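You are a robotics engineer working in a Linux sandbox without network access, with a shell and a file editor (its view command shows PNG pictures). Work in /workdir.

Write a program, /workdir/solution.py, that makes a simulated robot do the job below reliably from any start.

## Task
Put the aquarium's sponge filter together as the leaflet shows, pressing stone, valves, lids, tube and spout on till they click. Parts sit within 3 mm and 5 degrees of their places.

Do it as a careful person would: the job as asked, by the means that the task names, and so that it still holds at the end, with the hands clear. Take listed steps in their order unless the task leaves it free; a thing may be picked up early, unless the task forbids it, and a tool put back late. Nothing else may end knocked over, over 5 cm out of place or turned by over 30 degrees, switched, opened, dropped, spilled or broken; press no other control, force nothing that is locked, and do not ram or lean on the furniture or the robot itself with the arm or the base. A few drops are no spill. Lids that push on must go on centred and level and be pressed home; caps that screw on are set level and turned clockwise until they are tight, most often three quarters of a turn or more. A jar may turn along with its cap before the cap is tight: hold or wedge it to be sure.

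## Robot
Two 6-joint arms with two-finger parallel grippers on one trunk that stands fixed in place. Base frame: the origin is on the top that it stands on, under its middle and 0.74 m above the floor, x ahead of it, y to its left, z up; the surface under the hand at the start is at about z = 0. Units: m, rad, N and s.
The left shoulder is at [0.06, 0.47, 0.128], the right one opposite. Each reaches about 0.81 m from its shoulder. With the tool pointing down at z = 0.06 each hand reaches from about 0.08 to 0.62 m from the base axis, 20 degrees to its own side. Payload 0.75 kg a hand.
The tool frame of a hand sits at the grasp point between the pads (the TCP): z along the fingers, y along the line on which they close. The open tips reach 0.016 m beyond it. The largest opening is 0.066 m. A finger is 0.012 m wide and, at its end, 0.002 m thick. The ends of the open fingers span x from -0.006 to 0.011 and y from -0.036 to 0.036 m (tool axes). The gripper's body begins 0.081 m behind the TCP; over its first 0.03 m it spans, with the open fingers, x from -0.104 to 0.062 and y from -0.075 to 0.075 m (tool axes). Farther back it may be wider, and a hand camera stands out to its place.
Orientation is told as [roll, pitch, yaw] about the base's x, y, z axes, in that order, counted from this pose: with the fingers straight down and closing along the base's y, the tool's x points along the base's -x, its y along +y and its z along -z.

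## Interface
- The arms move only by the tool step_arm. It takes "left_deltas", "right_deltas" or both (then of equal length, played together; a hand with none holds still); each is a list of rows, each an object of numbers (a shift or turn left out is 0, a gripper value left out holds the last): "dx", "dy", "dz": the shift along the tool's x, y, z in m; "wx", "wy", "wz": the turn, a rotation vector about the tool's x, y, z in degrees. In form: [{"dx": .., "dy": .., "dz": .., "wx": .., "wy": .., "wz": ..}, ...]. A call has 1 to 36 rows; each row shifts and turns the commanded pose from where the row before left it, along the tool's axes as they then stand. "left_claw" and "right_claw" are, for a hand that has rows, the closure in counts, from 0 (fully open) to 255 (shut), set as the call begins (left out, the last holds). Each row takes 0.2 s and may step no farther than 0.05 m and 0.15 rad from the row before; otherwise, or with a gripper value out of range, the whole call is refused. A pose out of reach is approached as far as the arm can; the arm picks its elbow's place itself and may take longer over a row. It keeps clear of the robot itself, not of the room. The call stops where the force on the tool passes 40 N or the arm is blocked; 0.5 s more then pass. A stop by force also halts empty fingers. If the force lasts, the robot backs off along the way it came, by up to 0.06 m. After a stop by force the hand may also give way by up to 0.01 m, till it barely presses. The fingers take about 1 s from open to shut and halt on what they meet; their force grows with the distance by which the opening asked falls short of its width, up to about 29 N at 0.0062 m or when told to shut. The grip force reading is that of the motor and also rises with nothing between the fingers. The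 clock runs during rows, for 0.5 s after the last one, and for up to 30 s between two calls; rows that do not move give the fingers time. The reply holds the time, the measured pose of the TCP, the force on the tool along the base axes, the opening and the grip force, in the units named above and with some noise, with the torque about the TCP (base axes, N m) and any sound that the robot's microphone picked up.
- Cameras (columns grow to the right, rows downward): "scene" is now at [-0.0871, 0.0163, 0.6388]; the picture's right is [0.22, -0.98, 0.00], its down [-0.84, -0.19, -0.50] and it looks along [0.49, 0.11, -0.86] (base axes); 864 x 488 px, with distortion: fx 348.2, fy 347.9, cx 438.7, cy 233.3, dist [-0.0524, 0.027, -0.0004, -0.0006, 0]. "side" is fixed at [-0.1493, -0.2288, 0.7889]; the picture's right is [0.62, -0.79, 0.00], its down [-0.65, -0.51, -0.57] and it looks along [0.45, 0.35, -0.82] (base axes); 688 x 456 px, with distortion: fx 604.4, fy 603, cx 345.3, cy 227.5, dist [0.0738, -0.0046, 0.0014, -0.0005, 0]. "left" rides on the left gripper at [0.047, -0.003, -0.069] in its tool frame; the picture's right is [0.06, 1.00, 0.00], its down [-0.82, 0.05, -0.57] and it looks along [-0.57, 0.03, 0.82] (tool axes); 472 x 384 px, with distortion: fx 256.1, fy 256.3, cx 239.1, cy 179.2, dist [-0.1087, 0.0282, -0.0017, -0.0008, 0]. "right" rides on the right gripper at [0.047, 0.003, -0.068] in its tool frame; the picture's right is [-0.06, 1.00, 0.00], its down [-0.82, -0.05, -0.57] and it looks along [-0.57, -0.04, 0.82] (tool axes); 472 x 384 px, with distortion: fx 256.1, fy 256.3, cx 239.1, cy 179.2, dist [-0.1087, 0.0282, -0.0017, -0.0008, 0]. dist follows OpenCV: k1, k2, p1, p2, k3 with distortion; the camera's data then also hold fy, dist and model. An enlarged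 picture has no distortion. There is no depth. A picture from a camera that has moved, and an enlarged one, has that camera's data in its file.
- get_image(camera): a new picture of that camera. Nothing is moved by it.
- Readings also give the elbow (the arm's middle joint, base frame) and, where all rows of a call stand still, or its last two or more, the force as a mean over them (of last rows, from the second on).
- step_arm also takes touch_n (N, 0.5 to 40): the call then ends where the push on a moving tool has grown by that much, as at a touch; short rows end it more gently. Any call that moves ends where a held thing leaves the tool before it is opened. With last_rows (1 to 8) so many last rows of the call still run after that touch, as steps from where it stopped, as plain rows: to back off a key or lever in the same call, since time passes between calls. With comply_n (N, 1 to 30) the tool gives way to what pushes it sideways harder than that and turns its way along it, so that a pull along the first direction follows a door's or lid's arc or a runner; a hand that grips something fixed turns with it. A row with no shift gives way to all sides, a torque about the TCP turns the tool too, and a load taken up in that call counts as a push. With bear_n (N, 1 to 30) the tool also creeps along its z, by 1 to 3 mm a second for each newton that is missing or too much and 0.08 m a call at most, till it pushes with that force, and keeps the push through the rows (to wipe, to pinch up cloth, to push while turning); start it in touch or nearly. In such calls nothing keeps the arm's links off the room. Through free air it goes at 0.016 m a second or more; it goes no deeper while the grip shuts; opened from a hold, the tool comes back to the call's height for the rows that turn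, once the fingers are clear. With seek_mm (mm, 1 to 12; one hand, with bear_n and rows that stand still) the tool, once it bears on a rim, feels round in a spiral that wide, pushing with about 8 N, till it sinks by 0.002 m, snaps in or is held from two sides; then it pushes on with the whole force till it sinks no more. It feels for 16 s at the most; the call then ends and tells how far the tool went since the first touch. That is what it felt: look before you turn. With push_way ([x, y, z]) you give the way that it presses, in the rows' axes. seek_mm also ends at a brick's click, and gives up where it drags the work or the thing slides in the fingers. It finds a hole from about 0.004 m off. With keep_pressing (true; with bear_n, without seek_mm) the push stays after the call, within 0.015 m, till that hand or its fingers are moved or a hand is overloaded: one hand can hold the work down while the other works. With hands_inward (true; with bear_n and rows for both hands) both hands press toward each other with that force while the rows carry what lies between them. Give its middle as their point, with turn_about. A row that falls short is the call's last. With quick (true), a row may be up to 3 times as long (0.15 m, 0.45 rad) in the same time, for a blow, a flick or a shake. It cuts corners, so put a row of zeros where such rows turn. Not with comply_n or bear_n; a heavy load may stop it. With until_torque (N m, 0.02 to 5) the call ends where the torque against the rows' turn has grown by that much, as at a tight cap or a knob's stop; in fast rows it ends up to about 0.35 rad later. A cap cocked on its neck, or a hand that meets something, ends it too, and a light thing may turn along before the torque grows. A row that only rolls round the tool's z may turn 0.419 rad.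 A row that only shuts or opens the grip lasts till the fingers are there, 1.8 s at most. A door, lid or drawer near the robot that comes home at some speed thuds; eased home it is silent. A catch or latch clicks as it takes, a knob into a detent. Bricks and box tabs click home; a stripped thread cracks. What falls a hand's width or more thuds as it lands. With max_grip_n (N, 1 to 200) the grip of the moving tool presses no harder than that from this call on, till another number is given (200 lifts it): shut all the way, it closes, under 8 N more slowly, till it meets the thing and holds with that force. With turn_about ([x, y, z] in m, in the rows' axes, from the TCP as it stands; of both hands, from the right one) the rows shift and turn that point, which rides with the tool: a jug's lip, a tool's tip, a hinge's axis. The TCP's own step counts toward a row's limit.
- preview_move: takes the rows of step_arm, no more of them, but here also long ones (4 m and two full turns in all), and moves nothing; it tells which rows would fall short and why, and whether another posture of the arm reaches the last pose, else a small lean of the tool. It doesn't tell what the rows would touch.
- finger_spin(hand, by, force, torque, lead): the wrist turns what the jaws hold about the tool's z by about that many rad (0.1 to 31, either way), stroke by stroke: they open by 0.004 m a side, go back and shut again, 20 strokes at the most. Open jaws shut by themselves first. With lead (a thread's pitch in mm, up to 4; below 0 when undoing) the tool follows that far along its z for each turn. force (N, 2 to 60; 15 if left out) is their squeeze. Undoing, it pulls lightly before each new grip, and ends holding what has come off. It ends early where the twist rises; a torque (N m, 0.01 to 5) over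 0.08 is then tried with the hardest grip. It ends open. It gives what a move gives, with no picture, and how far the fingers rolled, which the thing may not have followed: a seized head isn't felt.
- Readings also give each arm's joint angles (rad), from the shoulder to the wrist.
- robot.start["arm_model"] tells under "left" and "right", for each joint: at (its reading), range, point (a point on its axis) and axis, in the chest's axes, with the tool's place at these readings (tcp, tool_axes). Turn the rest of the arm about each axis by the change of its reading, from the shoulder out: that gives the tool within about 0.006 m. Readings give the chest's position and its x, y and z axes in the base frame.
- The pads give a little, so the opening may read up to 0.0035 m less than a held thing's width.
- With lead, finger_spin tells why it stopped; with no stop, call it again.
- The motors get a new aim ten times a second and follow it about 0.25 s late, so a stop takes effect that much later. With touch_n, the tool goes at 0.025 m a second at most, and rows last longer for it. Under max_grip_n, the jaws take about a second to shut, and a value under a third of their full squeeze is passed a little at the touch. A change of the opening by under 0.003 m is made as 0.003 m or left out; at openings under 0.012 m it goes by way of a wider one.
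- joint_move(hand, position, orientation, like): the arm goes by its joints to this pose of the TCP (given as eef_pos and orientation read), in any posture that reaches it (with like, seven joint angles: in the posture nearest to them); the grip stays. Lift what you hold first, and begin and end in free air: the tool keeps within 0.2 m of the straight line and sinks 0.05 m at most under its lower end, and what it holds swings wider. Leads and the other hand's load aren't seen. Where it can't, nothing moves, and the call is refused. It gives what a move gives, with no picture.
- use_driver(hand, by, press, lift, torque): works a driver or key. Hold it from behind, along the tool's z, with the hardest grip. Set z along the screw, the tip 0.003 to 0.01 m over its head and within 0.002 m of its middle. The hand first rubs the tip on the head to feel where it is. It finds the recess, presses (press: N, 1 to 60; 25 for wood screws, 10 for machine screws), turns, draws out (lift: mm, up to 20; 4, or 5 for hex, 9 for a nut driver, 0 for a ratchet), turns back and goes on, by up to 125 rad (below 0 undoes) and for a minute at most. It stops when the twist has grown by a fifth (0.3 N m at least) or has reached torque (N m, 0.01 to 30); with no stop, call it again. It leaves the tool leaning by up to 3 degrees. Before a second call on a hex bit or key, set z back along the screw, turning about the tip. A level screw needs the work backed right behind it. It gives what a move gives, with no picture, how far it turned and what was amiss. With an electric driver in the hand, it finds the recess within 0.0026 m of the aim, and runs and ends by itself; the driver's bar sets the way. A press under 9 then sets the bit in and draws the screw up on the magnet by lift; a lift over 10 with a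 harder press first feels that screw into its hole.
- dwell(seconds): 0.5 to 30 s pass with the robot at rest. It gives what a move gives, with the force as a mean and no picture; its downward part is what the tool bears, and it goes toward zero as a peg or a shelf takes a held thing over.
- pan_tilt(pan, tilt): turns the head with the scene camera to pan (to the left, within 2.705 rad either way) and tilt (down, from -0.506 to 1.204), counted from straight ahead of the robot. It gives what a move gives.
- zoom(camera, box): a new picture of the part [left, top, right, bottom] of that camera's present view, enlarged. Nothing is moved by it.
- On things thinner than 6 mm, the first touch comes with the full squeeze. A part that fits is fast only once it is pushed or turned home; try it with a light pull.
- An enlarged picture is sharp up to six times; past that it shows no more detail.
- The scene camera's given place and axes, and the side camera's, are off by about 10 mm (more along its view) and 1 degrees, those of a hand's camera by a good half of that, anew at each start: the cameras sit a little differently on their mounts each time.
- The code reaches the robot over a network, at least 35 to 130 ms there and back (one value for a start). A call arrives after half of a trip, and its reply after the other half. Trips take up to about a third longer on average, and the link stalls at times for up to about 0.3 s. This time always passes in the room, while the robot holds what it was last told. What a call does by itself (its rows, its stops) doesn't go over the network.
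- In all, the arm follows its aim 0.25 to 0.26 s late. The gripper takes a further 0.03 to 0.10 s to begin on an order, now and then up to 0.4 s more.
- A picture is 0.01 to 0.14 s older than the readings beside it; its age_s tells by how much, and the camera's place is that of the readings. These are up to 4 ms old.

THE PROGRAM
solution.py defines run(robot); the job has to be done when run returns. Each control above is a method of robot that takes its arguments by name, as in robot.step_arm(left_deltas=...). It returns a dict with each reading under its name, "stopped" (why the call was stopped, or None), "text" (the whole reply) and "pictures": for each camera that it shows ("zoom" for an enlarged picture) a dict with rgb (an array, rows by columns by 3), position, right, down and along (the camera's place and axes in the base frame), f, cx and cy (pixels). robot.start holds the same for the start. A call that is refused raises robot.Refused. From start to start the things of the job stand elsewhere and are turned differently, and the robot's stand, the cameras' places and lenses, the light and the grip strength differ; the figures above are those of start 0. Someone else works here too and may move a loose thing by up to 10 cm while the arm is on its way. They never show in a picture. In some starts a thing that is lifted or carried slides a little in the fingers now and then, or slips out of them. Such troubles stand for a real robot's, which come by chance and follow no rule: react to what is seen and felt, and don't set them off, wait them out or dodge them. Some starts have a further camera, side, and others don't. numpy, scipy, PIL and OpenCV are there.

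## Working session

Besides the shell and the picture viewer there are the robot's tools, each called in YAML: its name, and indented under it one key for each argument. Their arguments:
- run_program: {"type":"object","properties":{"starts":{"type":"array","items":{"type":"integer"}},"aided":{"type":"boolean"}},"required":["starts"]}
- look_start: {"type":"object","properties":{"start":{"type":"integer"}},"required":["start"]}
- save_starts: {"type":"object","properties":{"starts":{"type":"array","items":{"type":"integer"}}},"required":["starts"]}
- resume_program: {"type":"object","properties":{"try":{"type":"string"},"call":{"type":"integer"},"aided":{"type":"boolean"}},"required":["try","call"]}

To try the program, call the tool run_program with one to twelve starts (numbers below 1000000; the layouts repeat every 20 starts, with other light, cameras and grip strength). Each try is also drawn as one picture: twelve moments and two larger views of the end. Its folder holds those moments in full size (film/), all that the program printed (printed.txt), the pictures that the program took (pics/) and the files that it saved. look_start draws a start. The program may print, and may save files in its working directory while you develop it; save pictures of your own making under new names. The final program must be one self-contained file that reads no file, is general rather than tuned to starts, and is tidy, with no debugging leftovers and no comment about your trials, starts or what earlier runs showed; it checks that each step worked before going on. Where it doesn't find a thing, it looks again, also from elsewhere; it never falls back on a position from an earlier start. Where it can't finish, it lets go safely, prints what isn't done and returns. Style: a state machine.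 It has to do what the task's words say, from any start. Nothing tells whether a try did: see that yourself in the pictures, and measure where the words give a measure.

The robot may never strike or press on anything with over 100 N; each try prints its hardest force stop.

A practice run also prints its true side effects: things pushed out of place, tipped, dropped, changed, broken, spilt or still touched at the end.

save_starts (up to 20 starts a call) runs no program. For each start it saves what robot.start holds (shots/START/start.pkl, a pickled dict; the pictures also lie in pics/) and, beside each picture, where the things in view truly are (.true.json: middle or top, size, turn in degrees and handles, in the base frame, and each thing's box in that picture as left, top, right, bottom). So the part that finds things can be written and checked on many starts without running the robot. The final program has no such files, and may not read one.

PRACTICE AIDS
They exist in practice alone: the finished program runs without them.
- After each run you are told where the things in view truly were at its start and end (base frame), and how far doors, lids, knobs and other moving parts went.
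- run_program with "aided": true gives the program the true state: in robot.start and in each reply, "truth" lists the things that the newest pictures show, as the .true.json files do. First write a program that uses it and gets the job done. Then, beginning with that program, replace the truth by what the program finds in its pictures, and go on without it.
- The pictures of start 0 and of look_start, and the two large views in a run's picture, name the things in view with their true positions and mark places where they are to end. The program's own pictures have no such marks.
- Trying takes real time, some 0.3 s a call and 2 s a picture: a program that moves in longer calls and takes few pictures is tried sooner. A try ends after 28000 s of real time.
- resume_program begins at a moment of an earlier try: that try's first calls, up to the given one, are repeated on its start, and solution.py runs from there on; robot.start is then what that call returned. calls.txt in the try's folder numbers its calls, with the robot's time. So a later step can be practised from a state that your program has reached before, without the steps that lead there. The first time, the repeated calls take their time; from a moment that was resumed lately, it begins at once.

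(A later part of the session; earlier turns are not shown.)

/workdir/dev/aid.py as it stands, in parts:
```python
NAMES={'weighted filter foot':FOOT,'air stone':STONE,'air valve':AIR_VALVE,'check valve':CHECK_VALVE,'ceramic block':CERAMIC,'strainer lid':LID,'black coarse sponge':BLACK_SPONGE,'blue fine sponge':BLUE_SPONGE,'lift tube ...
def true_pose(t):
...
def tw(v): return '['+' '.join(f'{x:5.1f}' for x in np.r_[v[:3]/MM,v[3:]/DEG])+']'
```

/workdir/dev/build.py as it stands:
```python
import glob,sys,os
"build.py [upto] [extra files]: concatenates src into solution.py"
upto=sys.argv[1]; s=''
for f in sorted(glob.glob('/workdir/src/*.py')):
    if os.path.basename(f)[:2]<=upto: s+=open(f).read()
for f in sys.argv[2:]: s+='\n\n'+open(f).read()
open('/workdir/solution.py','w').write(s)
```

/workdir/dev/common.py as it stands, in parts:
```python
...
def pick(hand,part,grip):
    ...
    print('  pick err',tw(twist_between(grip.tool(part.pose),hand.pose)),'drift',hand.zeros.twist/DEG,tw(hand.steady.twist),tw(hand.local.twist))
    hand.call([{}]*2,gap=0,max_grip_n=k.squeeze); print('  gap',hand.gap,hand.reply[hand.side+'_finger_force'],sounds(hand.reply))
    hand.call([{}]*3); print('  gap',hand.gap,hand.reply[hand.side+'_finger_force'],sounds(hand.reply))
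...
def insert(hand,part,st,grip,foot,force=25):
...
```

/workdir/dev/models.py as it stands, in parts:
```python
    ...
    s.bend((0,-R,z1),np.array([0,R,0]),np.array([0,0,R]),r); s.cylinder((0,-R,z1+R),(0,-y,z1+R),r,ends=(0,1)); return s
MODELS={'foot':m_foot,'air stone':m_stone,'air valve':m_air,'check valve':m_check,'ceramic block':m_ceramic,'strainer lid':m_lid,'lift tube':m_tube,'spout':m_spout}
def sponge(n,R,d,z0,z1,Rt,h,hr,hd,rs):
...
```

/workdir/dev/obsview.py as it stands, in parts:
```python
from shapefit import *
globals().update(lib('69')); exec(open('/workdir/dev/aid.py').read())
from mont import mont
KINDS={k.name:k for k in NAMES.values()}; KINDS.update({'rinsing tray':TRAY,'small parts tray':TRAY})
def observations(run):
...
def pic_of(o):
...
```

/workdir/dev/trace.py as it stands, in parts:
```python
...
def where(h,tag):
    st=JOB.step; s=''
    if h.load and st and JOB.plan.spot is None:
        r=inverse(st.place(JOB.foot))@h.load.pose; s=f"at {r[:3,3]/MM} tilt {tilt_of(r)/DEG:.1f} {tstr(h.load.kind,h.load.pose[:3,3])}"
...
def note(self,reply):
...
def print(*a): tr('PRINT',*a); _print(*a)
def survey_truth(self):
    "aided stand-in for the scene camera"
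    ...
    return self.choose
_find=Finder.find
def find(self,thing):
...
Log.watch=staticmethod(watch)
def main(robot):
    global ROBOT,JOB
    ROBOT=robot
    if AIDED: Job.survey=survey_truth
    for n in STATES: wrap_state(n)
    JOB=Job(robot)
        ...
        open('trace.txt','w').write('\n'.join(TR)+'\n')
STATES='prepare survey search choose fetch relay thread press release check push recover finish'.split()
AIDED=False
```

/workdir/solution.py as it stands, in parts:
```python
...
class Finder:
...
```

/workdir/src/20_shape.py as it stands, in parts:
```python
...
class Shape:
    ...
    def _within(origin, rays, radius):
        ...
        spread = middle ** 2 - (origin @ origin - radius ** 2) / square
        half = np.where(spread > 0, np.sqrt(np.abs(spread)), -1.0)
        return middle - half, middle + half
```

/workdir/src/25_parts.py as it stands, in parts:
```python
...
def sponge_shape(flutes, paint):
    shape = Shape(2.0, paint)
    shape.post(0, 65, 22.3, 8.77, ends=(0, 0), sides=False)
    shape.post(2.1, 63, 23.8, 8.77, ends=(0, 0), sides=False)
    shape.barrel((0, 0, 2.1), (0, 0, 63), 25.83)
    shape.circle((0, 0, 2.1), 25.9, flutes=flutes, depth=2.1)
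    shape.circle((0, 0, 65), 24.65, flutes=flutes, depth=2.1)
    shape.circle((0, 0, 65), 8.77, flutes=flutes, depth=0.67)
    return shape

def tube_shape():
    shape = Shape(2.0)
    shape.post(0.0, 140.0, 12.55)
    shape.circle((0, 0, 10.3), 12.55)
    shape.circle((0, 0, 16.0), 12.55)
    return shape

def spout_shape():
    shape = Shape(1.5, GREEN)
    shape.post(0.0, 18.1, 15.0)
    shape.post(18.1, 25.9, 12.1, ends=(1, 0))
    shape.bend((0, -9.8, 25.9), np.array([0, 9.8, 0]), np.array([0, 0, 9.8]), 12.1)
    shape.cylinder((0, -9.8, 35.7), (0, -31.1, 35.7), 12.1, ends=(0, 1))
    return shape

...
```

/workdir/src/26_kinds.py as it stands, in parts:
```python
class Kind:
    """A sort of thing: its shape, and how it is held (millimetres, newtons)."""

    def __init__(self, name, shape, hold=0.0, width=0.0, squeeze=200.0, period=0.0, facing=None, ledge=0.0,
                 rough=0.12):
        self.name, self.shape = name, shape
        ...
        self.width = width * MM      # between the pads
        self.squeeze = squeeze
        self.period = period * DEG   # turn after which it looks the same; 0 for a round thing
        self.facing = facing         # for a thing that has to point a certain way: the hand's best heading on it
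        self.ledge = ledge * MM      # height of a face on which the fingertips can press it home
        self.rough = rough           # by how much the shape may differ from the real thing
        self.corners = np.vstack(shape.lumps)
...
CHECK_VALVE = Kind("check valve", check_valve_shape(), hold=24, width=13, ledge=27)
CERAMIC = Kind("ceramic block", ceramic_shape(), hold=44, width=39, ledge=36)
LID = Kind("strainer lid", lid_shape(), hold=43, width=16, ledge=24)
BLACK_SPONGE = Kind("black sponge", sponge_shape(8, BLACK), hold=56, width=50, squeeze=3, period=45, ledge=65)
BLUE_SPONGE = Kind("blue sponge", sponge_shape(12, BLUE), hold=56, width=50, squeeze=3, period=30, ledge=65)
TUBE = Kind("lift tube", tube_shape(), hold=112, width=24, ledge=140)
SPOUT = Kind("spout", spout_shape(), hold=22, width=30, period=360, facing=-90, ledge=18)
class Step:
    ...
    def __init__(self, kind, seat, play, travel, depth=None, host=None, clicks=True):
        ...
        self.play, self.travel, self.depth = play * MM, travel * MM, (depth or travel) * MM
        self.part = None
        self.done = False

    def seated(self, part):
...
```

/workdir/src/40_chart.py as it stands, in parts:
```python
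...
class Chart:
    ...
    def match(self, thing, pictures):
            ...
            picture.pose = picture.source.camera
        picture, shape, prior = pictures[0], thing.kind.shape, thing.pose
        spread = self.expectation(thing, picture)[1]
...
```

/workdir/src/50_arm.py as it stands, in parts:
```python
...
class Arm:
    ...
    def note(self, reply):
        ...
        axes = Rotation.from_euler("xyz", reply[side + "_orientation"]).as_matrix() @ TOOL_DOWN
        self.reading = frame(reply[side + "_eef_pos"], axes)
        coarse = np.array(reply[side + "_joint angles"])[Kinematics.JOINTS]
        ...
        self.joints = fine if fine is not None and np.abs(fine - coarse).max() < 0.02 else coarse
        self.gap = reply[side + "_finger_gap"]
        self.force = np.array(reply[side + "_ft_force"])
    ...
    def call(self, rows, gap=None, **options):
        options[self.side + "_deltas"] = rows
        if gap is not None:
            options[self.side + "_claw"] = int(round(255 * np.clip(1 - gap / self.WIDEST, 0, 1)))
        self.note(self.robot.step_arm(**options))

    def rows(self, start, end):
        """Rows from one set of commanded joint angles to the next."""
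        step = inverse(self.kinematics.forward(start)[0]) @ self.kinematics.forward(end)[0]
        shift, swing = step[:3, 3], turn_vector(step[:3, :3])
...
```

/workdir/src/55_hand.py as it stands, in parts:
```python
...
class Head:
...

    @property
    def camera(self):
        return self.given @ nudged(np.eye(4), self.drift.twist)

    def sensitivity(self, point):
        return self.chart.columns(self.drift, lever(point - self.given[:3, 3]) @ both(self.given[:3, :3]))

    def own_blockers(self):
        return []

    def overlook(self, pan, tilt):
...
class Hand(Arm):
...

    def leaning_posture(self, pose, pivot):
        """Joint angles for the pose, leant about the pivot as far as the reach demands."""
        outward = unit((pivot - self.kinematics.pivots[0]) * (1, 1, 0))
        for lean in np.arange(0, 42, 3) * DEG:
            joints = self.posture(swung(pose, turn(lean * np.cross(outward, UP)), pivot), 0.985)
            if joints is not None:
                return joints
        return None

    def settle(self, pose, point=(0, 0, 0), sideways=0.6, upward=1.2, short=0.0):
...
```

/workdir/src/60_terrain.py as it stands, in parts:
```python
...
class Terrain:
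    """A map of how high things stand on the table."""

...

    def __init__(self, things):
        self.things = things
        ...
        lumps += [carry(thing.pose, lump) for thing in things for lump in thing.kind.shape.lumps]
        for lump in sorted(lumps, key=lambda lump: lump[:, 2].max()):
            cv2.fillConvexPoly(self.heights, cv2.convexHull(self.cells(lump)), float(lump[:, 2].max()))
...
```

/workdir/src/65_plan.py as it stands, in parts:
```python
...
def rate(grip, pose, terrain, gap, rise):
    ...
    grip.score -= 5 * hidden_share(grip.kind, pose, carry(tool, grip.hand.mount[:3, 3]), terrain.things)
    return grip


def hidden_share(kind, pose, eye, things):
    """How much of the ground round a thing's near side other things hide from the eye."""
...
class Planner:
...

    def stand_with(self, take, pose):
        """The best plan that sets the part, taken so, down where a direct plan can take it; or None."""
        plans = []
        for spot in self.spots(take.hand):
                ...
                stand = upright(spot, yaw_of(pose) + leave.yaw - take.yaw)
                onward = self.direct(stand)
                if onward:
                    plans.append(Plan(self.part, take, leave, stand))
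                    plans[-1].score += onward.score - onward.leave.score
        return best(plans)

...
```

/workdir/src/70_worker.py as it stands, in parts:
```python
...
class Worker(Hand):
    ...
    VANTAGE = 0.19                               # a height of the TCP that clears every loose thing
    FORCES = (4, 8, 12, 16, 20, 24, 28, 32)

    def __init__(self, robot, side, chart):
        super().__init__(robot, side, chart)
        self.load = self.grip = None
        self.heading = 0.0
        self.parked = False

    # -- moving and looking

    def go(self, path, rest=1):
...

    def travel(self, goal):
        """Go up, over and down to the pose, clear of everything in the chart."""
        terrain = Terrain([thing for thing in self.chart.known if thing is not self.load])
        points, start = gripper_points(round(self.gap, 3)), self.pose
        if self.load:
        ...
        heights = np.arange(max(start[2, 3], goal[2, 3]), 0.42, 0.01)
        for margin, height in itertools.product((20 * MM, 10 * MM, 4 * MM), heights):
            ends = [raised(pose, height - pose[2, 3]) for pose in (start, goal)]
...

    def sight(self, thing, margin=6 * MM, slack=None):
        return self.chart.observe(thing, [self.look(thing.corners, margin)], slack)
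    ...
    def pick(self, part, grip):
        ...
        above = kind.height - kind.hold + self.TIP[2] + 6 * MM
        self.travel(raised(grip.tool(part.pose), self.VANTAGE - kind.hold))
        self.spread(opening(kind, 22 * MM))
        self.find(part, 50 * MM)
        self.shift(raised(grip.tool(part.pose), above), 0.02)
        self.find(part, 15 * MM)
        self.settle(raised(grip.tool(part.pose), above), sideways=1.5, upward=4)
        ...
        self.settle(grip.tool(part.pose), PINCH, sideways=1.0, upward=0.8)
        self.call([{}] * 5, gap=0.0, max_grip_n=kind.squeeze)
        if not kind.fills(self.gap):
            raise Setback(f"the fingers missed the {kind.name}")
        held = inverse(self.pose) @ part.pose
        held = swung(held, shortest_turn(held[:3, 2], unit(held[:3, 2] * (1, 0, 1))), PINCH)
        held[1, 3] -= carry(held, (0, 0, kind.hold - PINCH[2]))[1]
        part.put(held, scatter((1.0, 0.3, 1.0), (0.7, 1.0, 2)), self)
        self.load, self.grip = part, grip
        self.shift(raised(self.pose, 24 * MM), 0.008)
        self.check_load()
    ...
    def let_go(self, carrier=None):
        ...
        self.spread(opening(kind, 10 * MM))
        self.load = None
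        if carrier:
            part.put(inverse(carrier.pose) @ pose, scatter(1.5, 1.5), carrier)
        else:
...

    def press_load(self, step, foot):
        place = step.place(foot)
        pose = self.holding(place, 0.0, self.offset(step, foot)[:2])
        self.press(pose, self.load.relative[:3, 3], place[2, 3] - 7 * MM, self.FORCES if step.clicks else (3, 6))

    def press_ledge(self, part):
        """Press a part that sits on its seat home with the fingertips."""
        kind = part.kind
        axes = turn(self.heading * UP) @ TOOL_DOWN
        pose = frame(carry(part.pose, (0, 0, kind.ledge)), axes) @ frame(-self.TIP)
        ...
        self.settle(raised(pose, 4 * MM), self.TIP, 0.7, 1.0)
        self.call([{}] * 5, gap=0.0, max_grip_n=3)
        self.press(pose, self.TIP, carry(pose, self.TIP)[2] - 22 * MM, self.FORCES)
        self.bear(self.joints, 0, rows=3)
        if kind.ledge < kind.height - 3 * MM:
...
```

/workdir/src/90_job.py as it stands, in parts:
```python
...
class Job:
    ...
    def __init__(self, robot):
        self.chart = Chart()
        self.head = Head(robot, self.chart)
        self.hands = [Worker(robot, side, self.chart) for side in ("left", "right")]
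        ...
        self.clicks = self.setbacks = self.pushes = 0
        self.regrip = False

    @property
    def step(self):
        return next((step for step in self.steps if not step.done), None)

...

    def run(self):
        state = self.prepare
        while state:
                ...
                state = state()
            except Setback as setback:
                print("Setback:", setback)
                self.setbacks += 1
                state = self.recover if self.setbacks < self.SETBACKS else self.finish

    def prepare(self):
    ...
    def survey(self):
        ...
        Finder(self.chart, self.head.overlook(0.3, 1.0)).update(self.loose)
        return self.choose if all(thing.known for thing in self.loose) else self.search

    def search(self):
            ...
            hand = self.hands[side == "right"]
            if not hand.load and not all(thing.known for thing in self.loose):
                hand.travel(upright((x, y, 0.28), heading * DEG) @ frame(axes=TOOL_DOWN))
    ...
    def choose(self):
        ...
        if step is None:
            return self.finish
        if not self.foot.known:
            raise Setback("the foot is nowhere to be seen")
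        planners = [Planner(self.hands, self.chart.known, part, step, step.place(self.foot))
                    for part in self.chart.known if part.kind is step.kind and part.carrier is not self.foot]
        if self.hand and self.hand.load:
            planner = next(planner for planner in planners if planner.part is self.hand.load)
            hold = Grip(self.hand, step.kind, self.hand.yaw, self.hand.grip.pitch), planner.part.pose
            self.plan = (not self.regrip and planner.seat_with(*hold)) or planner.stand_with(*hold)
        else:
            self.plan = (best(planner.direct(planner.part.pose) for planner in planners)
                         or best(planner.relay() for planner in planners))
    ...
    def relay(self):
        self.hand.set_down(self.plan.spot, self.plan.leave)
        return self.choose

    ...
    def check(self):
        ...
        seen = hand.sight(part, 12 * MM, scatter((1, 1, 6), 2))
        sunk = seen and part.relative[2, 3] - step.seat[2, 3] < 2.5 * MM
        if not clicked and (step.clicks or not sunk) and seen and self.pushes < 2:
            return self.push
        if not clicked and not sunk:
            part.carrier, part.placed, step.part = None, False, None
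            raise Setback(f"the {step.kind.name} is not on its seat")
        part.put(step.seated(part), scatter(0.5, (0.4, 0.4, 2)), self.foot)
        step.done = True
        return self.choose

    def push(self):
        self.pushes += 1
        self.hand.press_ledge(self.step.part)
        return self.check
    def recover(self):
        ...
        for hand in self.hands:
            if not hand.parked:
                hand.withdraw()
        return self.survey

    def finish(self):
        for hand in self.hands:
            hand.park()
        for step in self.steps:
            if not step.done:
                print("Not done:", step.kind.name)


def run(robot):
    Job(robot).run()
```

View /tmp/m.png

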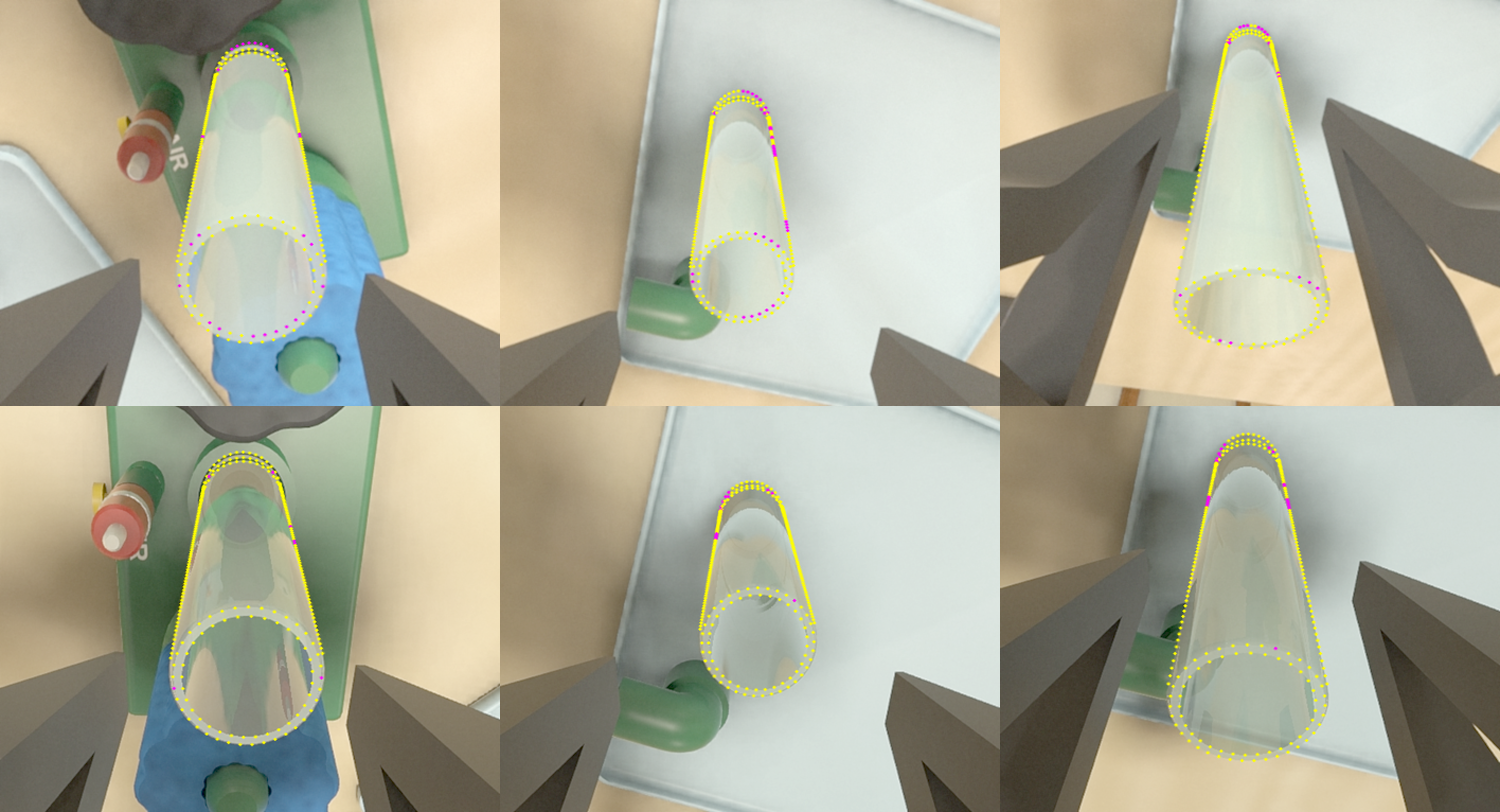

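```bash
cd /workdir; python3 - <<'EOF'
import sys
sys.path.insert(0,'/workdir/dev'); from sub import sub
sub('src/25_parts.py',"""    shape.post(0, 65, 22.3, 8.77, ends=(0, 0), sides=False)
    shape.post(2.1, 63, 23.8, 8.77, ends=(0, 0), sides=False)
    shape.barrel((0, 0, 2.1), (0, 0, 63), 25.83)
    shape.circle((0, 0, 2.1), 25.9, flutes=flutes, depth=2.1)
    shape.circle((0, 0, 65), 24.65, flutes=flutes, depth=2.1)
    shape.circle((0, 0, 65), 8.77, flutes=flutes, depth=0.67)
""","""    shape.post(0, 65, 23.3, 9.12, ends=(0, 0), sides=False)
    shape.post(2.1, 63, 24.9, 9.12, ends=(0, 0), sides=False)
    shape.barrel((0, 0, 2.1), (0, 0, 63), 26.87)
    shape.circle((0, 0, 2.1), 27.0, flutes=flutes, depth=2.1)
    shape.circle((0, 0, 65), 25.6, flutes=flutes, depth=2.1)
    shape.circle((0, 0, 65), 9.12, flutes=flutes, depth=0.68)
""")
sub('src/25_parts.py',"""    shape.post(0.0, 140.0, 12.55)
    shape.circle((0, 0, 10.3), 12.55)
    shape.circle((0, 0, 16.0), 12.55)
""","""    shape.post(0, 139, 12.55, ends=(1, 0))
    shape.post(139, 140, 11.86, 10.45, ends=(0, 1), sides=False)
    shape.circle((0, 0, 10.4), 12.55)
    shape.circle((0, 0, 16.6), 12.55)
""")
sub('src/25_parts.py',"""    shape.post(0.0, 18.1, 15.0)
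    shape.post(18.1, 25.9, 12.1, ends=(1, 0))
    shape.bend((0, -9.8, 25.9), np.array([0, 9.8, 0]), np.array([0, 0, 9.8]), 12.1)
    shape.cylinder((0, -9.8, 35.7), (0, -31.1, 35.7), 12.1, ends=(0, 1))
""","""    shape.post(0, 18.1, 15.45)
    shape.post(18.1, 25.75, 12.43, ends=(1, 0))
    shape.bend((0, -9.75, 25.75), np.array([0, 9.75, 0]), np.array([0, 0, 9.75]), 12.43)
    shape.cylinder((0, -9.75, 35.5), (0, -32.5, 35.5), 12.43, ends=(0, 1))
""")
sub('src/20_shape.py',"""        half = np.where(spread > 0, np.sqrt(np.abs(spread)), -1.0)
        return middle - half, middle + half
""","""        half = np.where(spread > 0, np.sqrt(np.abs(spread)), -1.0)
        return middle - half, middle + half


class Squashed:
    \"\"\"A shape under a linear map, to be seen like a Shape.\"\"\"

    def __init__(self, shape, warp):
        self.shape, self.warp, self.back = shape, warp.T, np.linalg.inv(warp).T
        self.points, self.specks, self.paints = shape.points @ self.warp, shape.specks @ self.warp, shape.paints

    def outline(self, eye):
        return [part @ self.warp for part in self.shape.outline(eye @ self.back)]

    def hides(self, eye, points, grow=-Shape.SKIN):
        return self.shape.hides(eye @ self.back, points @ self.back, grow)
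""")
EOF
cd dev; cat > squash.py <<'EOF'
from obsview import *
ims=[]
for run in sys.argv[1:]:
    O=[o for o in observations(run) if o['held'] and 'sponge' in o['kind'] and o['gap']<0.046]
    for o in O[::3]:
        p=pic_of(o); tool=o['camera']@inverse(o['mount']); pose=o['post']; R=pose[:3,:3].T@tool[:3,:3]
        res=[]
        for sy in np.arange(0.72,0.95,0.02):
            for sx in np.arange(1.0,1.16,0.03):
                sh=Squashed(KINDS[o['kind']].shape,R@np.diag([sx,sy,1])@R.T)
                f=refine(sh,pose,pose,scatter(4,2),[p],fingers_of(o),(3,2,1.5,1,0.6,0.4,0.3))
                res.append((f.support,sx,sy,f,sh))
        res.sort(key=lambda r:-r[0]); s,sx,sy,f,sh=res[0]
        print(run,o['kind'],f"gap {o['gap']/MM:.1f}",[(round(r[0],2),round(r[1],2),round(r[2],2)) for r in res[:3]],tw(twist_between(pose,f.pose)))
        ims.append(draw(p,[(sh,f.pose)],fingers_of(o),gamma=0.5))
mont(ims[:8],4,450)
EOF
python3 squash.py 15_0 15_41 15_42 16_45 | sed 's/np.float64//g'
```

```text
15_0 black sponge gap 41.4 [((0.8), (1.0), (0.8)), ((0.78), (1.03), (0.82)), ((0.76), (1.06), (0.84))] [  1.7  -0.9  -3.5   0.1   0.1  -0.0]
15_0 black sponge gap 41.4 [((0.78), (1.0), (0.8)), ((0.78), (1.03), (0.82)), ((0.76), (1.06), (0.84))] [  0.0  -0.3  -1.9   2.0   0.1   0.1]
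15_0 blue sponge gap 41.4 [((0.89), (1.0), (0.8)), ((0.88), (1.03), (0.82)), ((0.87), (1.06), (0.84))] [ -0.1  -1.0  -3.3   0.2   0.1  -0.3]
15_0 blue sponge gap 45.1 [((0.87), (1.0), (0.92)), ((0.85), (1.03), (0.94)), ((0.8), (1.0), (0.9))] [ -1.2   0.8   1.7   0.2   0.4   0.6]
15_41 blue sponge gap 43.1 [((0.84), (1.0), (0.84)), ((0.83), (1.0), (0.82)), ((0.82), (1.03), (0.86))] [  1.1   1.9  -3.1  -0.1   0.1  -0.8]
15_41 blue sponge gap 43.6 [((0.87), (1.0), (0.84)), ((0.87), (1.03), (0.86)), ((0.85), (1.06), (0.88))] [ -1.6   4.0   5.2   0.1   0.0   0.5]
15_42 black sponge gap 42.8 [((0.68), (1.12), (0.92)), ((0.68), (1.15), (0.94)), ((0.68), (1.09), (0.9))] [  6.4  -2.9 -11.0   0.1  -0.0   0.1]
15_42 black sponge gap 42.8 [((0.61), (1.15), (0.94)), ((0.61), (1.09), (0.9)), ((0.61), (1.06), (0.88))] [ -0.4  -2.5  -5.0  -0.1   0.1   1.3]
15_42 blue sponge gap 40.7 [((0.84), (1.0), (0.76)), ((0.84), (1.0), (0.74)), ((0.84), (1.03), (0.76))] [ -0.1   1.0  -2.9  -0.3   0.1   0.1]
16_45 black sponge gap 39.8 [((0.81), (1.0), (0.78)), ((0.8), (1.03), (0.8)), ((0.78), (1.06), (0.82))] [  2.3  -1.7  -4.9  -0.4   0.2   0.0]
16_45 black sponge gap 40.8 [((0.75), (1.0), (0.84)), ((0.75), (1.03), (0.86)), ((0.74), (1.06), (0.88))] [  0.1   0.7  -3.7   3.3   1.6  -0.3]
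```

View /tmp/m.png

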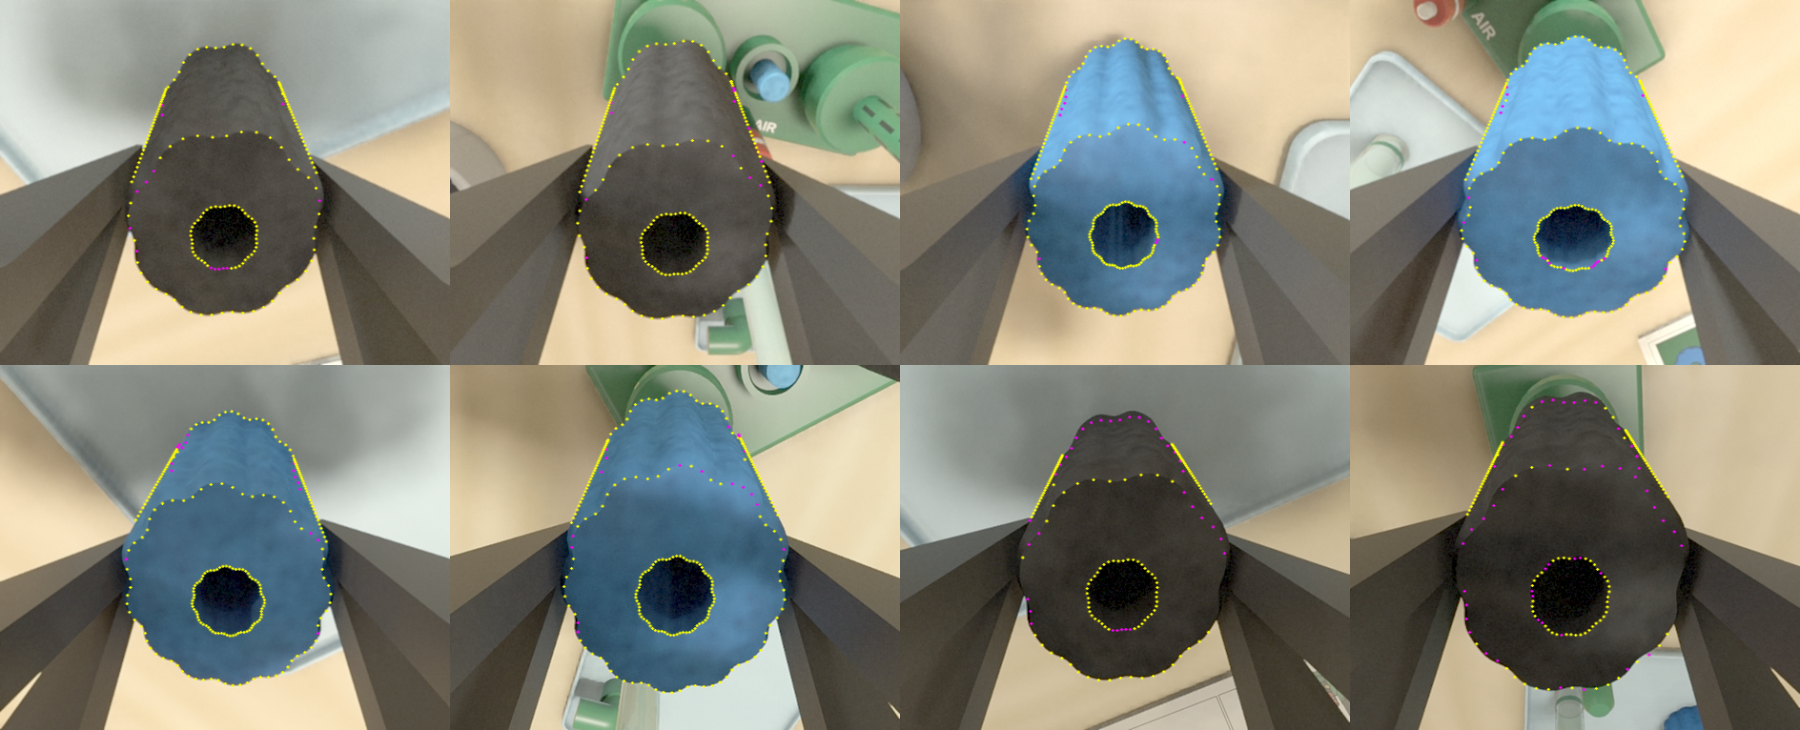

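```bash
cd /workdir; cat > dev/moves.py <<'EOF'
"moves.py RUN...: jumps of things that no hand is near, from the logged truth"
import sys,pickle,glob,numpy as np
from scipy.optimize import linear_sum_assignment as lsa
np.set_printoptions(precision=3,suppress=True,linewidth=200)
PARTS=('weighted filter foot','air stone','air valve','check valve','ceramic block','strainer lid','black coarse sponge','blue fine sponge','lift tube','outlet spout','rinsing tray','small parts tray')
for run in sys.argv[1:]:
    a,b=run.split('_'); L=pickle.load(open(f'/workdir/runs/{int(a):03d}_start{b}/log.pkl','rb'))
    last={}; hands={}; n=0; t=0
    for name,k,r in L:
        if not r: continue
        n+=1; prev=dict(hands); t=r.get('t',t)
        for s in('left','right'):
            if s+'_eef_pos' in r: hands[s]=(np.array(r[s+'_eef_pos']),r[s+'_finger_gap'],r[s+'_finger_force'])
        for p in PARTS:
            xs=[x for x in r.get('truth') or [] if x['name']==p]; old=last.setdefault(p,[]); cap=2 if p in PARTS[4:6] else 1
            if not xs: continue
            D=np.array([[np.linalg.norm(np.subtract(x['centre'],o[0]['centre'])) for o in old]+[0.03]*(cap-len(old)) for x in xs])
            for i,j in zip(*lsa(D)):
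                x=xs[i]
                if j>=len(old): old.append((x,t,dict(hands))); continue
                o,t0,h0=old[j]; c=np.array(x['centre'])
                held=lambda hs,c:any(np.linalg.norm(h[0]-c)<0.07 and h[2]>1.5 for h in hs.values())
                if (D[i,j]>0.006 or abs(x['tilt']-o['tilt'])>10) and not held(hands,c):
                    near=min(h0.values(),key=lambda h:np.linalg.norm(h[0]-o['centre']))[0]; now=min(hands.values(),key=lambda h:np.linalg.norm(h[0]-o['centre']))[0]
                    print(run,f"call {n-1} t {t0}->{t} {p} {o['centre']} yaw {o['yaw']} -> {x['centre']} yaw {x['yaw']} tilt {x['tilt']} | hand-thing before {near-o['centre']} now {now-o['centre']}",'WAS HELD' if held(h0,np.array(o['centre'])) else '')
                old[j]=(x,t,dict(hands))
EOF
python3 dev/moves.py 15_0 15_41 15_42 15_43 16_44 16_45 16_46 16_47 14_0 14_41 13_0 13_41 | cut -c1-230
```

```text
15_0 call 435 t 515.1->517.0 black coarse sponge [0.36, 0.349, 0.037] yaw -90.0 -> [0.36, 0.348, 0.057] yaw -90.0 tilt 1 | hand-thing before [0.003 0.    0.023] now [0.003 0.001 0.044] 
15_0 call 437 t 517.0->522.2 black coarse sponge [0.36, 0.348, 0.057] yaw -90.0 -> [0.167, 0.108, 0.178] yaw -150.0 tilt 1 | hand-thing before [0.003 0.002 0.024] now [-0.187 -0.248  0.143] 
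15_0 call 500 t 599.5->600.7 blue fine sponge [0.13, 0.008, 0.04] yaw -57.0 -> [0.13, 0.007, 0.033] yaw -57.0 tilt 0 | hand-thing before [ 0.001 -0.008  0.031] now [ 0.001 -0.009  0.024] WAS HELD
15_41 call 419 t 505.5->509.6 black coarse sponge [0.302, 0.382, 0.057] yaw -117.0 -> [0.288, 0.224, 0.181] yaw -146.0 tilt 1 | hand-thing before [-0.002 -0.001  0.026] now [-0.017 -0.157  0.15 ] WAS HELD
15_41 call 423 t 509.6->511.9 black coarse sponge [0.288, 0.224, 0.181] yaw -146.0 -> [0.287, 0.222, 0.166] yaw -146.0 tilt 0 | hand-thing before [-0.003  0.001  0.026] now [-0.004 -0.001  0.011] 
15_41 call 431 t 517.8->519.0 black coarse sponge [0.286, 0.221, 0.164] yaw -147.0 -> [0.286, 0.221, 0.157] yaw -147.0 tilt 0 | hand-thing before [-0.003  0.001  0.026] now [-0.003  0.001  0.019] 
15_41 call 442 t 529.1->530.3 black coarse sponge [0.287, 0.221, 0.115] yaw -144.0 -> [0.287, 0.221, 0.107] yaw -144.0 tilt 1 | hand-thing before [-0.003  0.002  0.022] now [-0.003  0.002  0.014] WAS HELD
15_41 call 527 t 651.9->653.1 blue fine sponge [0.213, 0.143, 0.129] yaw -43.0 -> [0.213, 0.142, 0.122] yaw -41.0 tilt 2 | hand-thing before [-0.002  0.001  0.026] now [-0.002  0.002  0.019] WAS HELD
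15_41 call 529 t 654.8->656.0 blue fine sponge [0.213, 0.142, 0.113] yaw -39.0 -> [0.213, 0.142, 0.106] yaw -39.0 tilt 0 | hand-thing before [-0.002  0.004  0.026] now [-0.002  0.003  0.019] WAS HELD
15_42 call 450 t 520.1->521.3 black coarse sponge [0.175, 0.123, 0.141] yaw -151.0 -> [0.175, 0.122, 0.133] yaw -149.0 tilt 3 | hand-thing before [ 0.001 -0.003  0.004] now [ 0.001 -0.002 -0.005] WAS HELD
15_42 call 451 t 521.3->522.4 black coarse sponge [0.175, 0.122, 0.133] yaw -149.0 -> [0.175, 0.121, 0.126] yaw -149.0 tilt 1 | hand-thing before [ 0.001 -0.001  0.003] now [ 0.001 -0.001 -0.005] 
15_42 call 461 t 531.2->532.6 black coarse sponge [0.175, 0.121, 0.108] yaw -149.0 -> [0.175, 0.121, 0.086] yaw -150.0 tilt 0 | hand-thing before [ 0.001 -0.001  0.001] now [ 0.002 -0.001  0.001] WAS HELD
15_43 call 425 t 519.4->520.6 black coarse sponge [0.223, 0.118, 0.122] yaw -120.0 -> [0.223, 0.118, 0.115] yaw -120.0 tilt 2 | hand-thing before [0.005 0.005 0.022] now [0.005 0.005 0.015] WAS HELD
15_43 call 426 t 520.6->521.8 black coarse sponge [0.223, 0.118, 0.115] yaw -120.0 -> [0.223, 0.119, 0.108] yaw -120.0 tilt 1 | hand-thing before [0.005 0.005 0.022] now [0.005 0.005 0.015] 
15_43 call 427 t 521.8->523.0 black coarse sponge [0.223, 0.119, 0.108] yaw -120.0 -> [0.223, 0.119, 0.102] yaw -120.0 tilt 0 | hand-thing before [0.005 0.004 0.022] now [0.005 0.004 0.015] 
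15_43 call 466 t 581.9->583.7 blue fine sponge [0.15, 0.038, 0.118] yaw -44.0 -> [0.149, 0.039, 0.055] yaw -45.0 tilt 1 | hand-thing before [-0.006  0.005  0.031] now [-0.006  0.007 -0.032] WAS HELD
15_43 call 468 t 583.7->585.3 blue fine sponge [0.149, 0.039, 0.055] yaw -45.0 -> [0.149, 0.035, 0.046] yaw -45.0 tilt 0 | hand-thing before [-0.005  0.006  0.031] now [-0.006  0.002  0.022] 
16_45 call 286 t 406.6->408.6 strainer lid [0.311, 0.413, 0.052] yaw -90.0 -> [0.276, 0.361, 0.052] yaw -91.0 tilt 0 | hand-thing before [0.001 0.001 0.14 ] now [0.002 0.002 0.065] 
16_45 call 466 t 641.1->642.5 black coarse sponge [0.226, 0.09, 0.099] yaw -119.0 -> [0.226, 0.09, 0.086] yaw -118.0 tilt 0 | hand-thing before [0.003 0.004 0.023] now [0.003 0.003 0.023] WAS HELD
16_46 call 19 t 51.5->53.9 strainer lid [0.262, 0.313, 0.052] yaw -90.0 -> [0.231, 0.253, 0.052] yaw -90.0 tilt 0 | hand-thing before [-0.077 -0.001  0.137] now [-0.076  0.008  0.009] 
```

```bash
cd /workdir; python3 - <<'EOF'
import sys
sys.path.insert(0,'/workdir/dev'); from sub import sub
# kinds
sub('src/26_kinds.py','''    def __init__(self, name, shape, hold=0.0, width=0.0, squeeze=200.0, period=0.0, facing=None, ledge=0.0,
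                 rough=0.12):''','''    def __init__(self, name, shape, hold=0.0, width=0.0, soft=False, period=0.0, facing=None, ledge=0.0,
                 straddle=0.0, rough=0.12):''')
sub('src/26_kinds.py','''        self.squeeze = squeeze
''','''        self.soft = soft
''')
sub('src/26_kinds.py','''        self.rough = rough ''','''        self.straddle = straddle * MM   # how far apart they stay on it
        self.rough = rough ''')
sub('src/26_kinds.py','(millimetres, newtons)','(millimetres, degrees)')
sub('src/26_kinds.py','hold=44, width=39, ledge=36)','hold=44, width=39, ledge=36, straddle=20)')
sub('src/26_kinds.py','''BLACK_SPONGE = Kind("black sponge", sponge_shape(8, BLACK), hold=56, width=50, squeeze=3, period=45, ledge=65)
BLUE_SPONGE = Kind("blue sponge", sponge_shape(12, BLUE), hold=56, width=50, squeeze=3, period=30, ledge=65)
''','''SPONGE = dict(hold=56, width=50, soft=True, ledge=65, straddle=28, rough=0.3)
BLACK_SPONGE = Kind("black sponge", sponge_shape(8, BLACK), period=45, **SPONGE)
BLUE_SPONGE = Kind("blue sponge", sponge_shape(12, BLUE), period=30, **SPONGE)
''')
# chart
sub('src/40_chart.py','picture, shape, prior = pictures[0], thing.kind.shape, thing.pose','picture, shape, prior = pictures[0], thing.shape, thing.pose')
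sub('src/40_chart.py','''    @property
    def root(self):''','''    @property
    def shape(self):
        """Its shape, which is narrower where a soft thing is held."""
        if not (self.kind.soft and isinstance(self.carrier, Arm)):
            return self.kind.shape
        give, pinch = np.interp(self.carrier.gap / self.kind.width, (0.67, 0.98), (0.4, 0.0)), self.relative[1, :3]
        return Squashed(self.kind.shape, np.eye(3) - give * np.outer(pinch, pinch))

    @property
    def root(self):''')
# arm
sub('src/50_arm.py','''        options[self.side + "_deltas"] = rows
        if gap is not None:
            options[self.side + "_claw"] = int(round(255 * np.clip(1 - gap / self.WIDEST, 0, 1)))
        self.note(self.robot.step_arm(**options))
''','''        if gap is not None:
            options[self.side + "_claw"] = int(round(255 * np.clip(1 - gap / self.WIDEST, 0, 1)))
        for first in range(0, len(rows), 36):
            self.note(self.robot.step_arm(**{self.side + "_deltas": rows[first:first + 36]}, **options))
            if self.stopped:
                break
''')
sub('src/55_hand.py','''    def leaning_posture(self, pose, pivot):
        """Joint angles for the pose, leant about the pivot as far as the reach demands."""
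        outward = unit((pivot - self.kinematics.pivots[0]) * (1, 1, 0))
        for lean in np.arange(0, 42, 3) * DEG:
            joints = self.posture(swung(pose, turn(lean * np.cross(outward, UP)), pivot), 0.985)
            if joints is not None:
                return joints
        return None
''','''    def leanings(self, pose, pivot):
        """The pose, leant ever farther about the pivot so that it takes less reach."""
        outward = unit((pivot - self.kinematics.pivots[0]) * (1, 1, 0))
        return (swung(pose, turn(lean * np.cross(outward, UP)), pivot) for lean in np.arange(0, 42, 3) * DEG)

    def first_posture(self, poses):
        return next((joints for joints in (self.posture(pose, 0.985) for pose in poses) if joints is not None), None)

    def leaning_posture(self, pose, pivot):
        """Joint angles for the pose, leant about the pivot as far as the reach demands."""
        return self.first_posture(self.leanings(pose, pivot))
''')
# terrain
sub('src/60_terrain.py','''    """A map of how high things stand on the table."""''','''    """A map of how high things stand on the table; loose parts may have been moved by `roam`."""''')
sub('src/60_terrain.py','def __init__(self, things):','def __init__(self, things, roam=0.0):')
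sub('src/60_terrain.py','''        for lump in sorted(lumps''','''        lumps += [(roam + thing.kind.radius) * ring + (*thing.middle[:2], thing.corners[:, 2].max())
                  for thing in things if roam and thing.kind.hold and not thing.carrier]
        for lump in sorted(lumps''')
# plan
sub('src/65_plan.py','''    return grip


def hidden_share''','''    grip.score -= 3 * sum(np.linalg.norm(twist_between(tool, mishap) / (0.12, 0.12, 1, 2, 2, 0.5)) < 1
                          for mishap in grip.hand.mishaps)
    return grip


def hidden_share''')
sub('src/65_plan.py','''    def stand_with(self, take, pose):
        """The best plan that sets the part, taken so, down where a direct plan can take it; or None."""
        plans = []''','''    def stand_with(self, take, pose, for_good=False):
        """The best plan that sets the part, taken so, down where a direct plan can take it; or None."""
        plans = []''')
sub('src/65_plan.py','''                onward = self.direct(stand)
                if onward:
                    plans.append(Plan(self.part, take, leave, stand))
                    plans[-1].score += onward.score - onward.leave.score
''','''                onward = None if for_good else self.direct(stand)
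                if onward or for_good:
                    plans.append(Plan(self.part, take, leave, stand))
                    plans[-1].score += onward.score - onward.leave.score if onward else 0
''')
# worker
sub('src/70_worker.py','''        self.parked = False

    # -- moving''','''        self.parked = False
        self.mishaps = []   # poses in which the present step went wrong

    # -- moving''')
sub('src/70_worker.py','''        terrain = Terrain([thing for thing in self.chart.known if thing is not self.load])
''','''        others = [thing for thing in self.chart.known if thing is not self.load]
        charted = Terrain(others)
        cautions = (Terrain(others, roam), 12 * MM), (charted, 20 * MM), (charted, 10 * MM), (charted, 4 * MM)
''')
sub('src/70_worker.py','def travel(self, goal):','def travel(self, goal, roam=0.1):')
sub('src/70_worker.py','for margin, height in itertools.product((20 * MM, 10 * MM, 4 * MM), heights):','for (terrain, margin), height in itertools.product(cautions, heights):')
sub('src/70_worker.py','''    def sight(self, thing, margin''','''    def vantage(self, tool):
        """A pose back along the fingers from the given one, high enough to clear every loose thing."""
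        joints = self.first_posture(pose @ frame((0, 0, (self.VANTAGE - pose[2, 3]) / pose[2, 2]))
                                    for pose in self.leanings(tool, tool[:3, 3]))
        if joints is None:
            raise Setback(f"a pose is out of the {self.side} arm's reach")
        return self.pose_at(joints)

    def sight(self, thing, margin''')
sub('src/70_worker.py','''        self.travel(raised(grip.tool(part.pose), self.VANTAGE - kind.hold))
''','''        self.travel(self.vantage(grip.tool(part.pose)))
''')
sub('src/70_worker.py','''        self.shift(raised(grip.tool(part.pose), above), 0.02)
''','''        self.travel(raised(grip.tool(part.pose), above), roam=0)
''')
sub('src/70_worker.py','max_grip_n=kind.squeeze)','max_grip_n=3 if kind.soft else 200)')
sub('src/70_worker.py','''    def press_load(self, step, foot):
        place = step.place(foot)
        pose = self.holding(place, 0.0, self.offset(step, foot)[:2])
        self.press(pose, self.load.relative[:3, 3], place[2, 3] - 7 * MM, self.FORCES if step.clicks else (3, 6))

    def press_ledge(self, part):
        """Press a part that sits on its seat home with the fingertips."""
        kind = part.kind
''','''    def press_load(self, step, foot):
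        place = step.place(foot)
        pose = self.holding(place, 0.0, self.offset(step, foot)[:2])
        self.press(pose, self.load.relative[:3, 3], place[2, 3] - 7 * MM, step.forces)

    def press_ledge(self, step):
        """Press a part that sits on its seat home with the fingertips."""
        part, kind = step.part, step.kind
''')
sub('src/70_worker.py','''        self.call([{}] * 5, gap=0.0, max_grip_n=3)
        self.press(pose, self.TIP, carry(pose, self.TIP)[2] - 22 * MM, self.FORCES)
''','''        self.call([{}] * 5, gap=kind.straddle, max_grip_n=3)
        self.press(pose, self.TIP, step.seat[2, 3] + kind.ledge - 8 * MM, step.forces)
''')
sub('src/70_worker.py','''    FORCES = (4, 8, 12, 16, 20, 24, 28, 32)
''','')
sub('src/26_kinds.py','''        self.part = None
        self.done = False
''','''        self.forces = range(4, 33, 4) if clicks else (3, 6)   # newtons, to be tried in turn
        self.part = None
        self.done = False
''')
# job
sub('src/90_job.py','self.hand.press_ledge(self.step.part)','self.hand.press_ledge(self.step)')
sub('src/90_job.py','''            except Setback as setback:
                print("Setback:", setback)
                self.setbacks += 1
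                state = self.recover if self.setbacks < self.SETBACKS else self.finish
''','''            except (Setback, self.refusal) as setback:
                print("Setback:", setback)
                self.setbacks += 1
                spare = self.SETBACKS - self.setbacks
                state = self.recover if spare > 0 else self.give_up if spare > -3 else self.report
''')
sub('src/90_job.py','''        self.chart = Chart()
''','''        self.chart, self.refusal = Chart(), robot.Refused
''')
sub('src/90_job.py','''        self.hand.set_down(self.plan.spot, self.plan.leave)
        return self.choose''','''        self.hand.set_down(self.plan.spot, self.plan.leave)
        return self.survey''')
sub('src/90_job.py','''        sunk = seen and part.relative[2, 3] - step.seat[2, 3] < 2.5 * MM
        if not clicked and (step.clicks or not sunk) and seen and self.pushes < 2:
            return self.push
        if not clicked and not sunk:
''','''        height = part.relative[2, 3] - step.seat[2, 3] if seen else np.inf
        if not clicked and (step.clicks or height > 2.5 * MM) and seen and self.pushes < 2:
            return self.push
        if not clicked and height > 0.4 * step.travel:
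''')
sub('src/90_job.py','''        step.done = True
        return self.choose
''','''        step.done, hand.mishaps = True, []
        return self.survey
''')
sub('src/90_job.py','''            if not hand.parked:
                hand.withdraw()
        return self.survey

    def finish(self):
        for hand in self.hands:
            hand.park()
        for step in self.steps:
''','''            if not hand.parked:
                hand.mishaps.append(hand.pose)
                hand.withdraw()
        return self.survey

    def give_up(self):
        """Stand what is still held on a free spot, and get clear."""
        for hand in self.hands:
            if not hand.parked:
                hand.withdraw()
            if hand.load:
                plan = self.planner(hand.load).stand_with(*hand.hold, for_good=True)
                hand.set_down(*((plan.spot, plan.leave) if plan else hand.origin))
            hand.park()
        return self.report

    def report(self):
        for step in self.steps:
''')
sub('src/90_job.py','''            return self.finish
        if not self.foot.known''','''            return self.report
        if not self.foot.known''')
sub('src/90_job.py','''        planners = [Planner(self.hands, self.chart.known, part, step, step.place(self.foot))
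                    for part in self.chart.known if part.kind is step.kind and part.carrier is not self.foot]
        if self.hand and self.hand.load:
            planner = next(planner for planner in planners if planner.part is self.hand.load)
            hold = Grip(self.hand, step.kind, self.hand.yaw, self.hand.grip.pitch), planner.part.pose
            self.plan = (not self.regrip and planner.seat_with(*hold)) or planner.stand_with(*hold)
        else:
''','''        if self.hand and self.hand.load:
            planner, hold = self.planner(self.hand.load), self.hand.hold
            self.plan = (not self.regrip and planner.seat_with(*hold)) or planner.stand_with(*hold)
        else:
            planners = [self.planner(part) for part in self.loose if part.known and part.kind is step.kind]
''')
sub('src/90_job.py','''    def run(self):
        state''','''    def planner(self, part):
        return Planner(self.hands, self.chart.known, part, self.step, self.step.place(self.foot))

    def run(self):
        state''')
sub('src/70_worker.py','''        self.load, self.grip = part, grip
''','''        self.load, self.origin = part, (stand, grip)
''')
sub('src/70_worker.py','''        held = inverse(self.pose) @ part.pose
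''','''        stand, held = part.pose, inverse(self.pose) @ part.pose
''')
sub('src/70_worker.py','''        self.load = self.grip = None
''','''        self.load = None
        self.origin = None   # where the load stood, and the grip that took it
''')
sub('src/70_worker.py','''    # -- moving and looking
''','''    @property
    def hold(self):
        """The present grip on the load, and the load's pose."""
        return Grip(self, self.load.kind, self.yaw, self.origin[1].pitch), self.load.pose

    # -- moving and looking
''')
sub('dev/trace.py',"push recover finish'","push recover give_up report'")
s=open('dev/trace.py').read()
a=s.index('def survey_truth'); b=s.index('_find=Finder.find'); s=s[:a]+s[b:]
a=s.index('LAST={}'); b=s.index('def main'); s=s[:a]+"Log.watch=staticmethod(lambda *a:None)\n"+s[b:]
s=s.replace("    if AIDED: Job.survey=survey_truth\n","").replace("AIDED=False\n","")
s=s.replace("if h.load and st and JOB.plan.spot is None:","if h.load and st and JOB.plan and JOB.plan.spot is None:")
open('dev/trace.py','w').write(s)
EOF
python3 dev/build.py 99 dev/logw.py dev/aid.py dev/trace.py; python3 -c "import solution"; python3 -m pyflakes solution.py 2>&1 | head
```

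```text
python3.13: No module named pyflakes
```

```bash
cd /workdir; python3 - <<'EOF'
import sys
sys.path.insert(0,'/workdir/dev'); from sub import sub
sub('src/90_job.py','''        return self.choose if all(thing.known for thing in self.loose) else self.search
''','''        return self.search if self.missing - self.written_off else self.choose
''')
sub('src/90_job.py','''            if not hand.load and not all(thing.known for thing in self.loose):''','''            if not hand.load and self.missing:''')
sub('src/90_job.py','''                hand.park()
        return self.choose
''','''                hand.park()
        self.written_off = {thing for thing in self.missing if not thing.kind.hold and thing is not self.foot}
        return self.choose
''')
sub('src/90_job.py','''    def planner(self, part):''','''    @property
    def missing(self):
        return {thing for thing in self.loose if not thing.known}

    def planner(self, part):''')
sub('src/90_job.py','''        self.regrip = False

    @property
    def step''','''        self.regrip = False
        self.written_off = set()   # scenery that was searched for in vain

    @property
    def step''')
EOF
python3 dev/build.py 99 dev/logw.py dev/aid.py dev/trace.py; python3 -c "import solution"
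```

```text
(no output)
```

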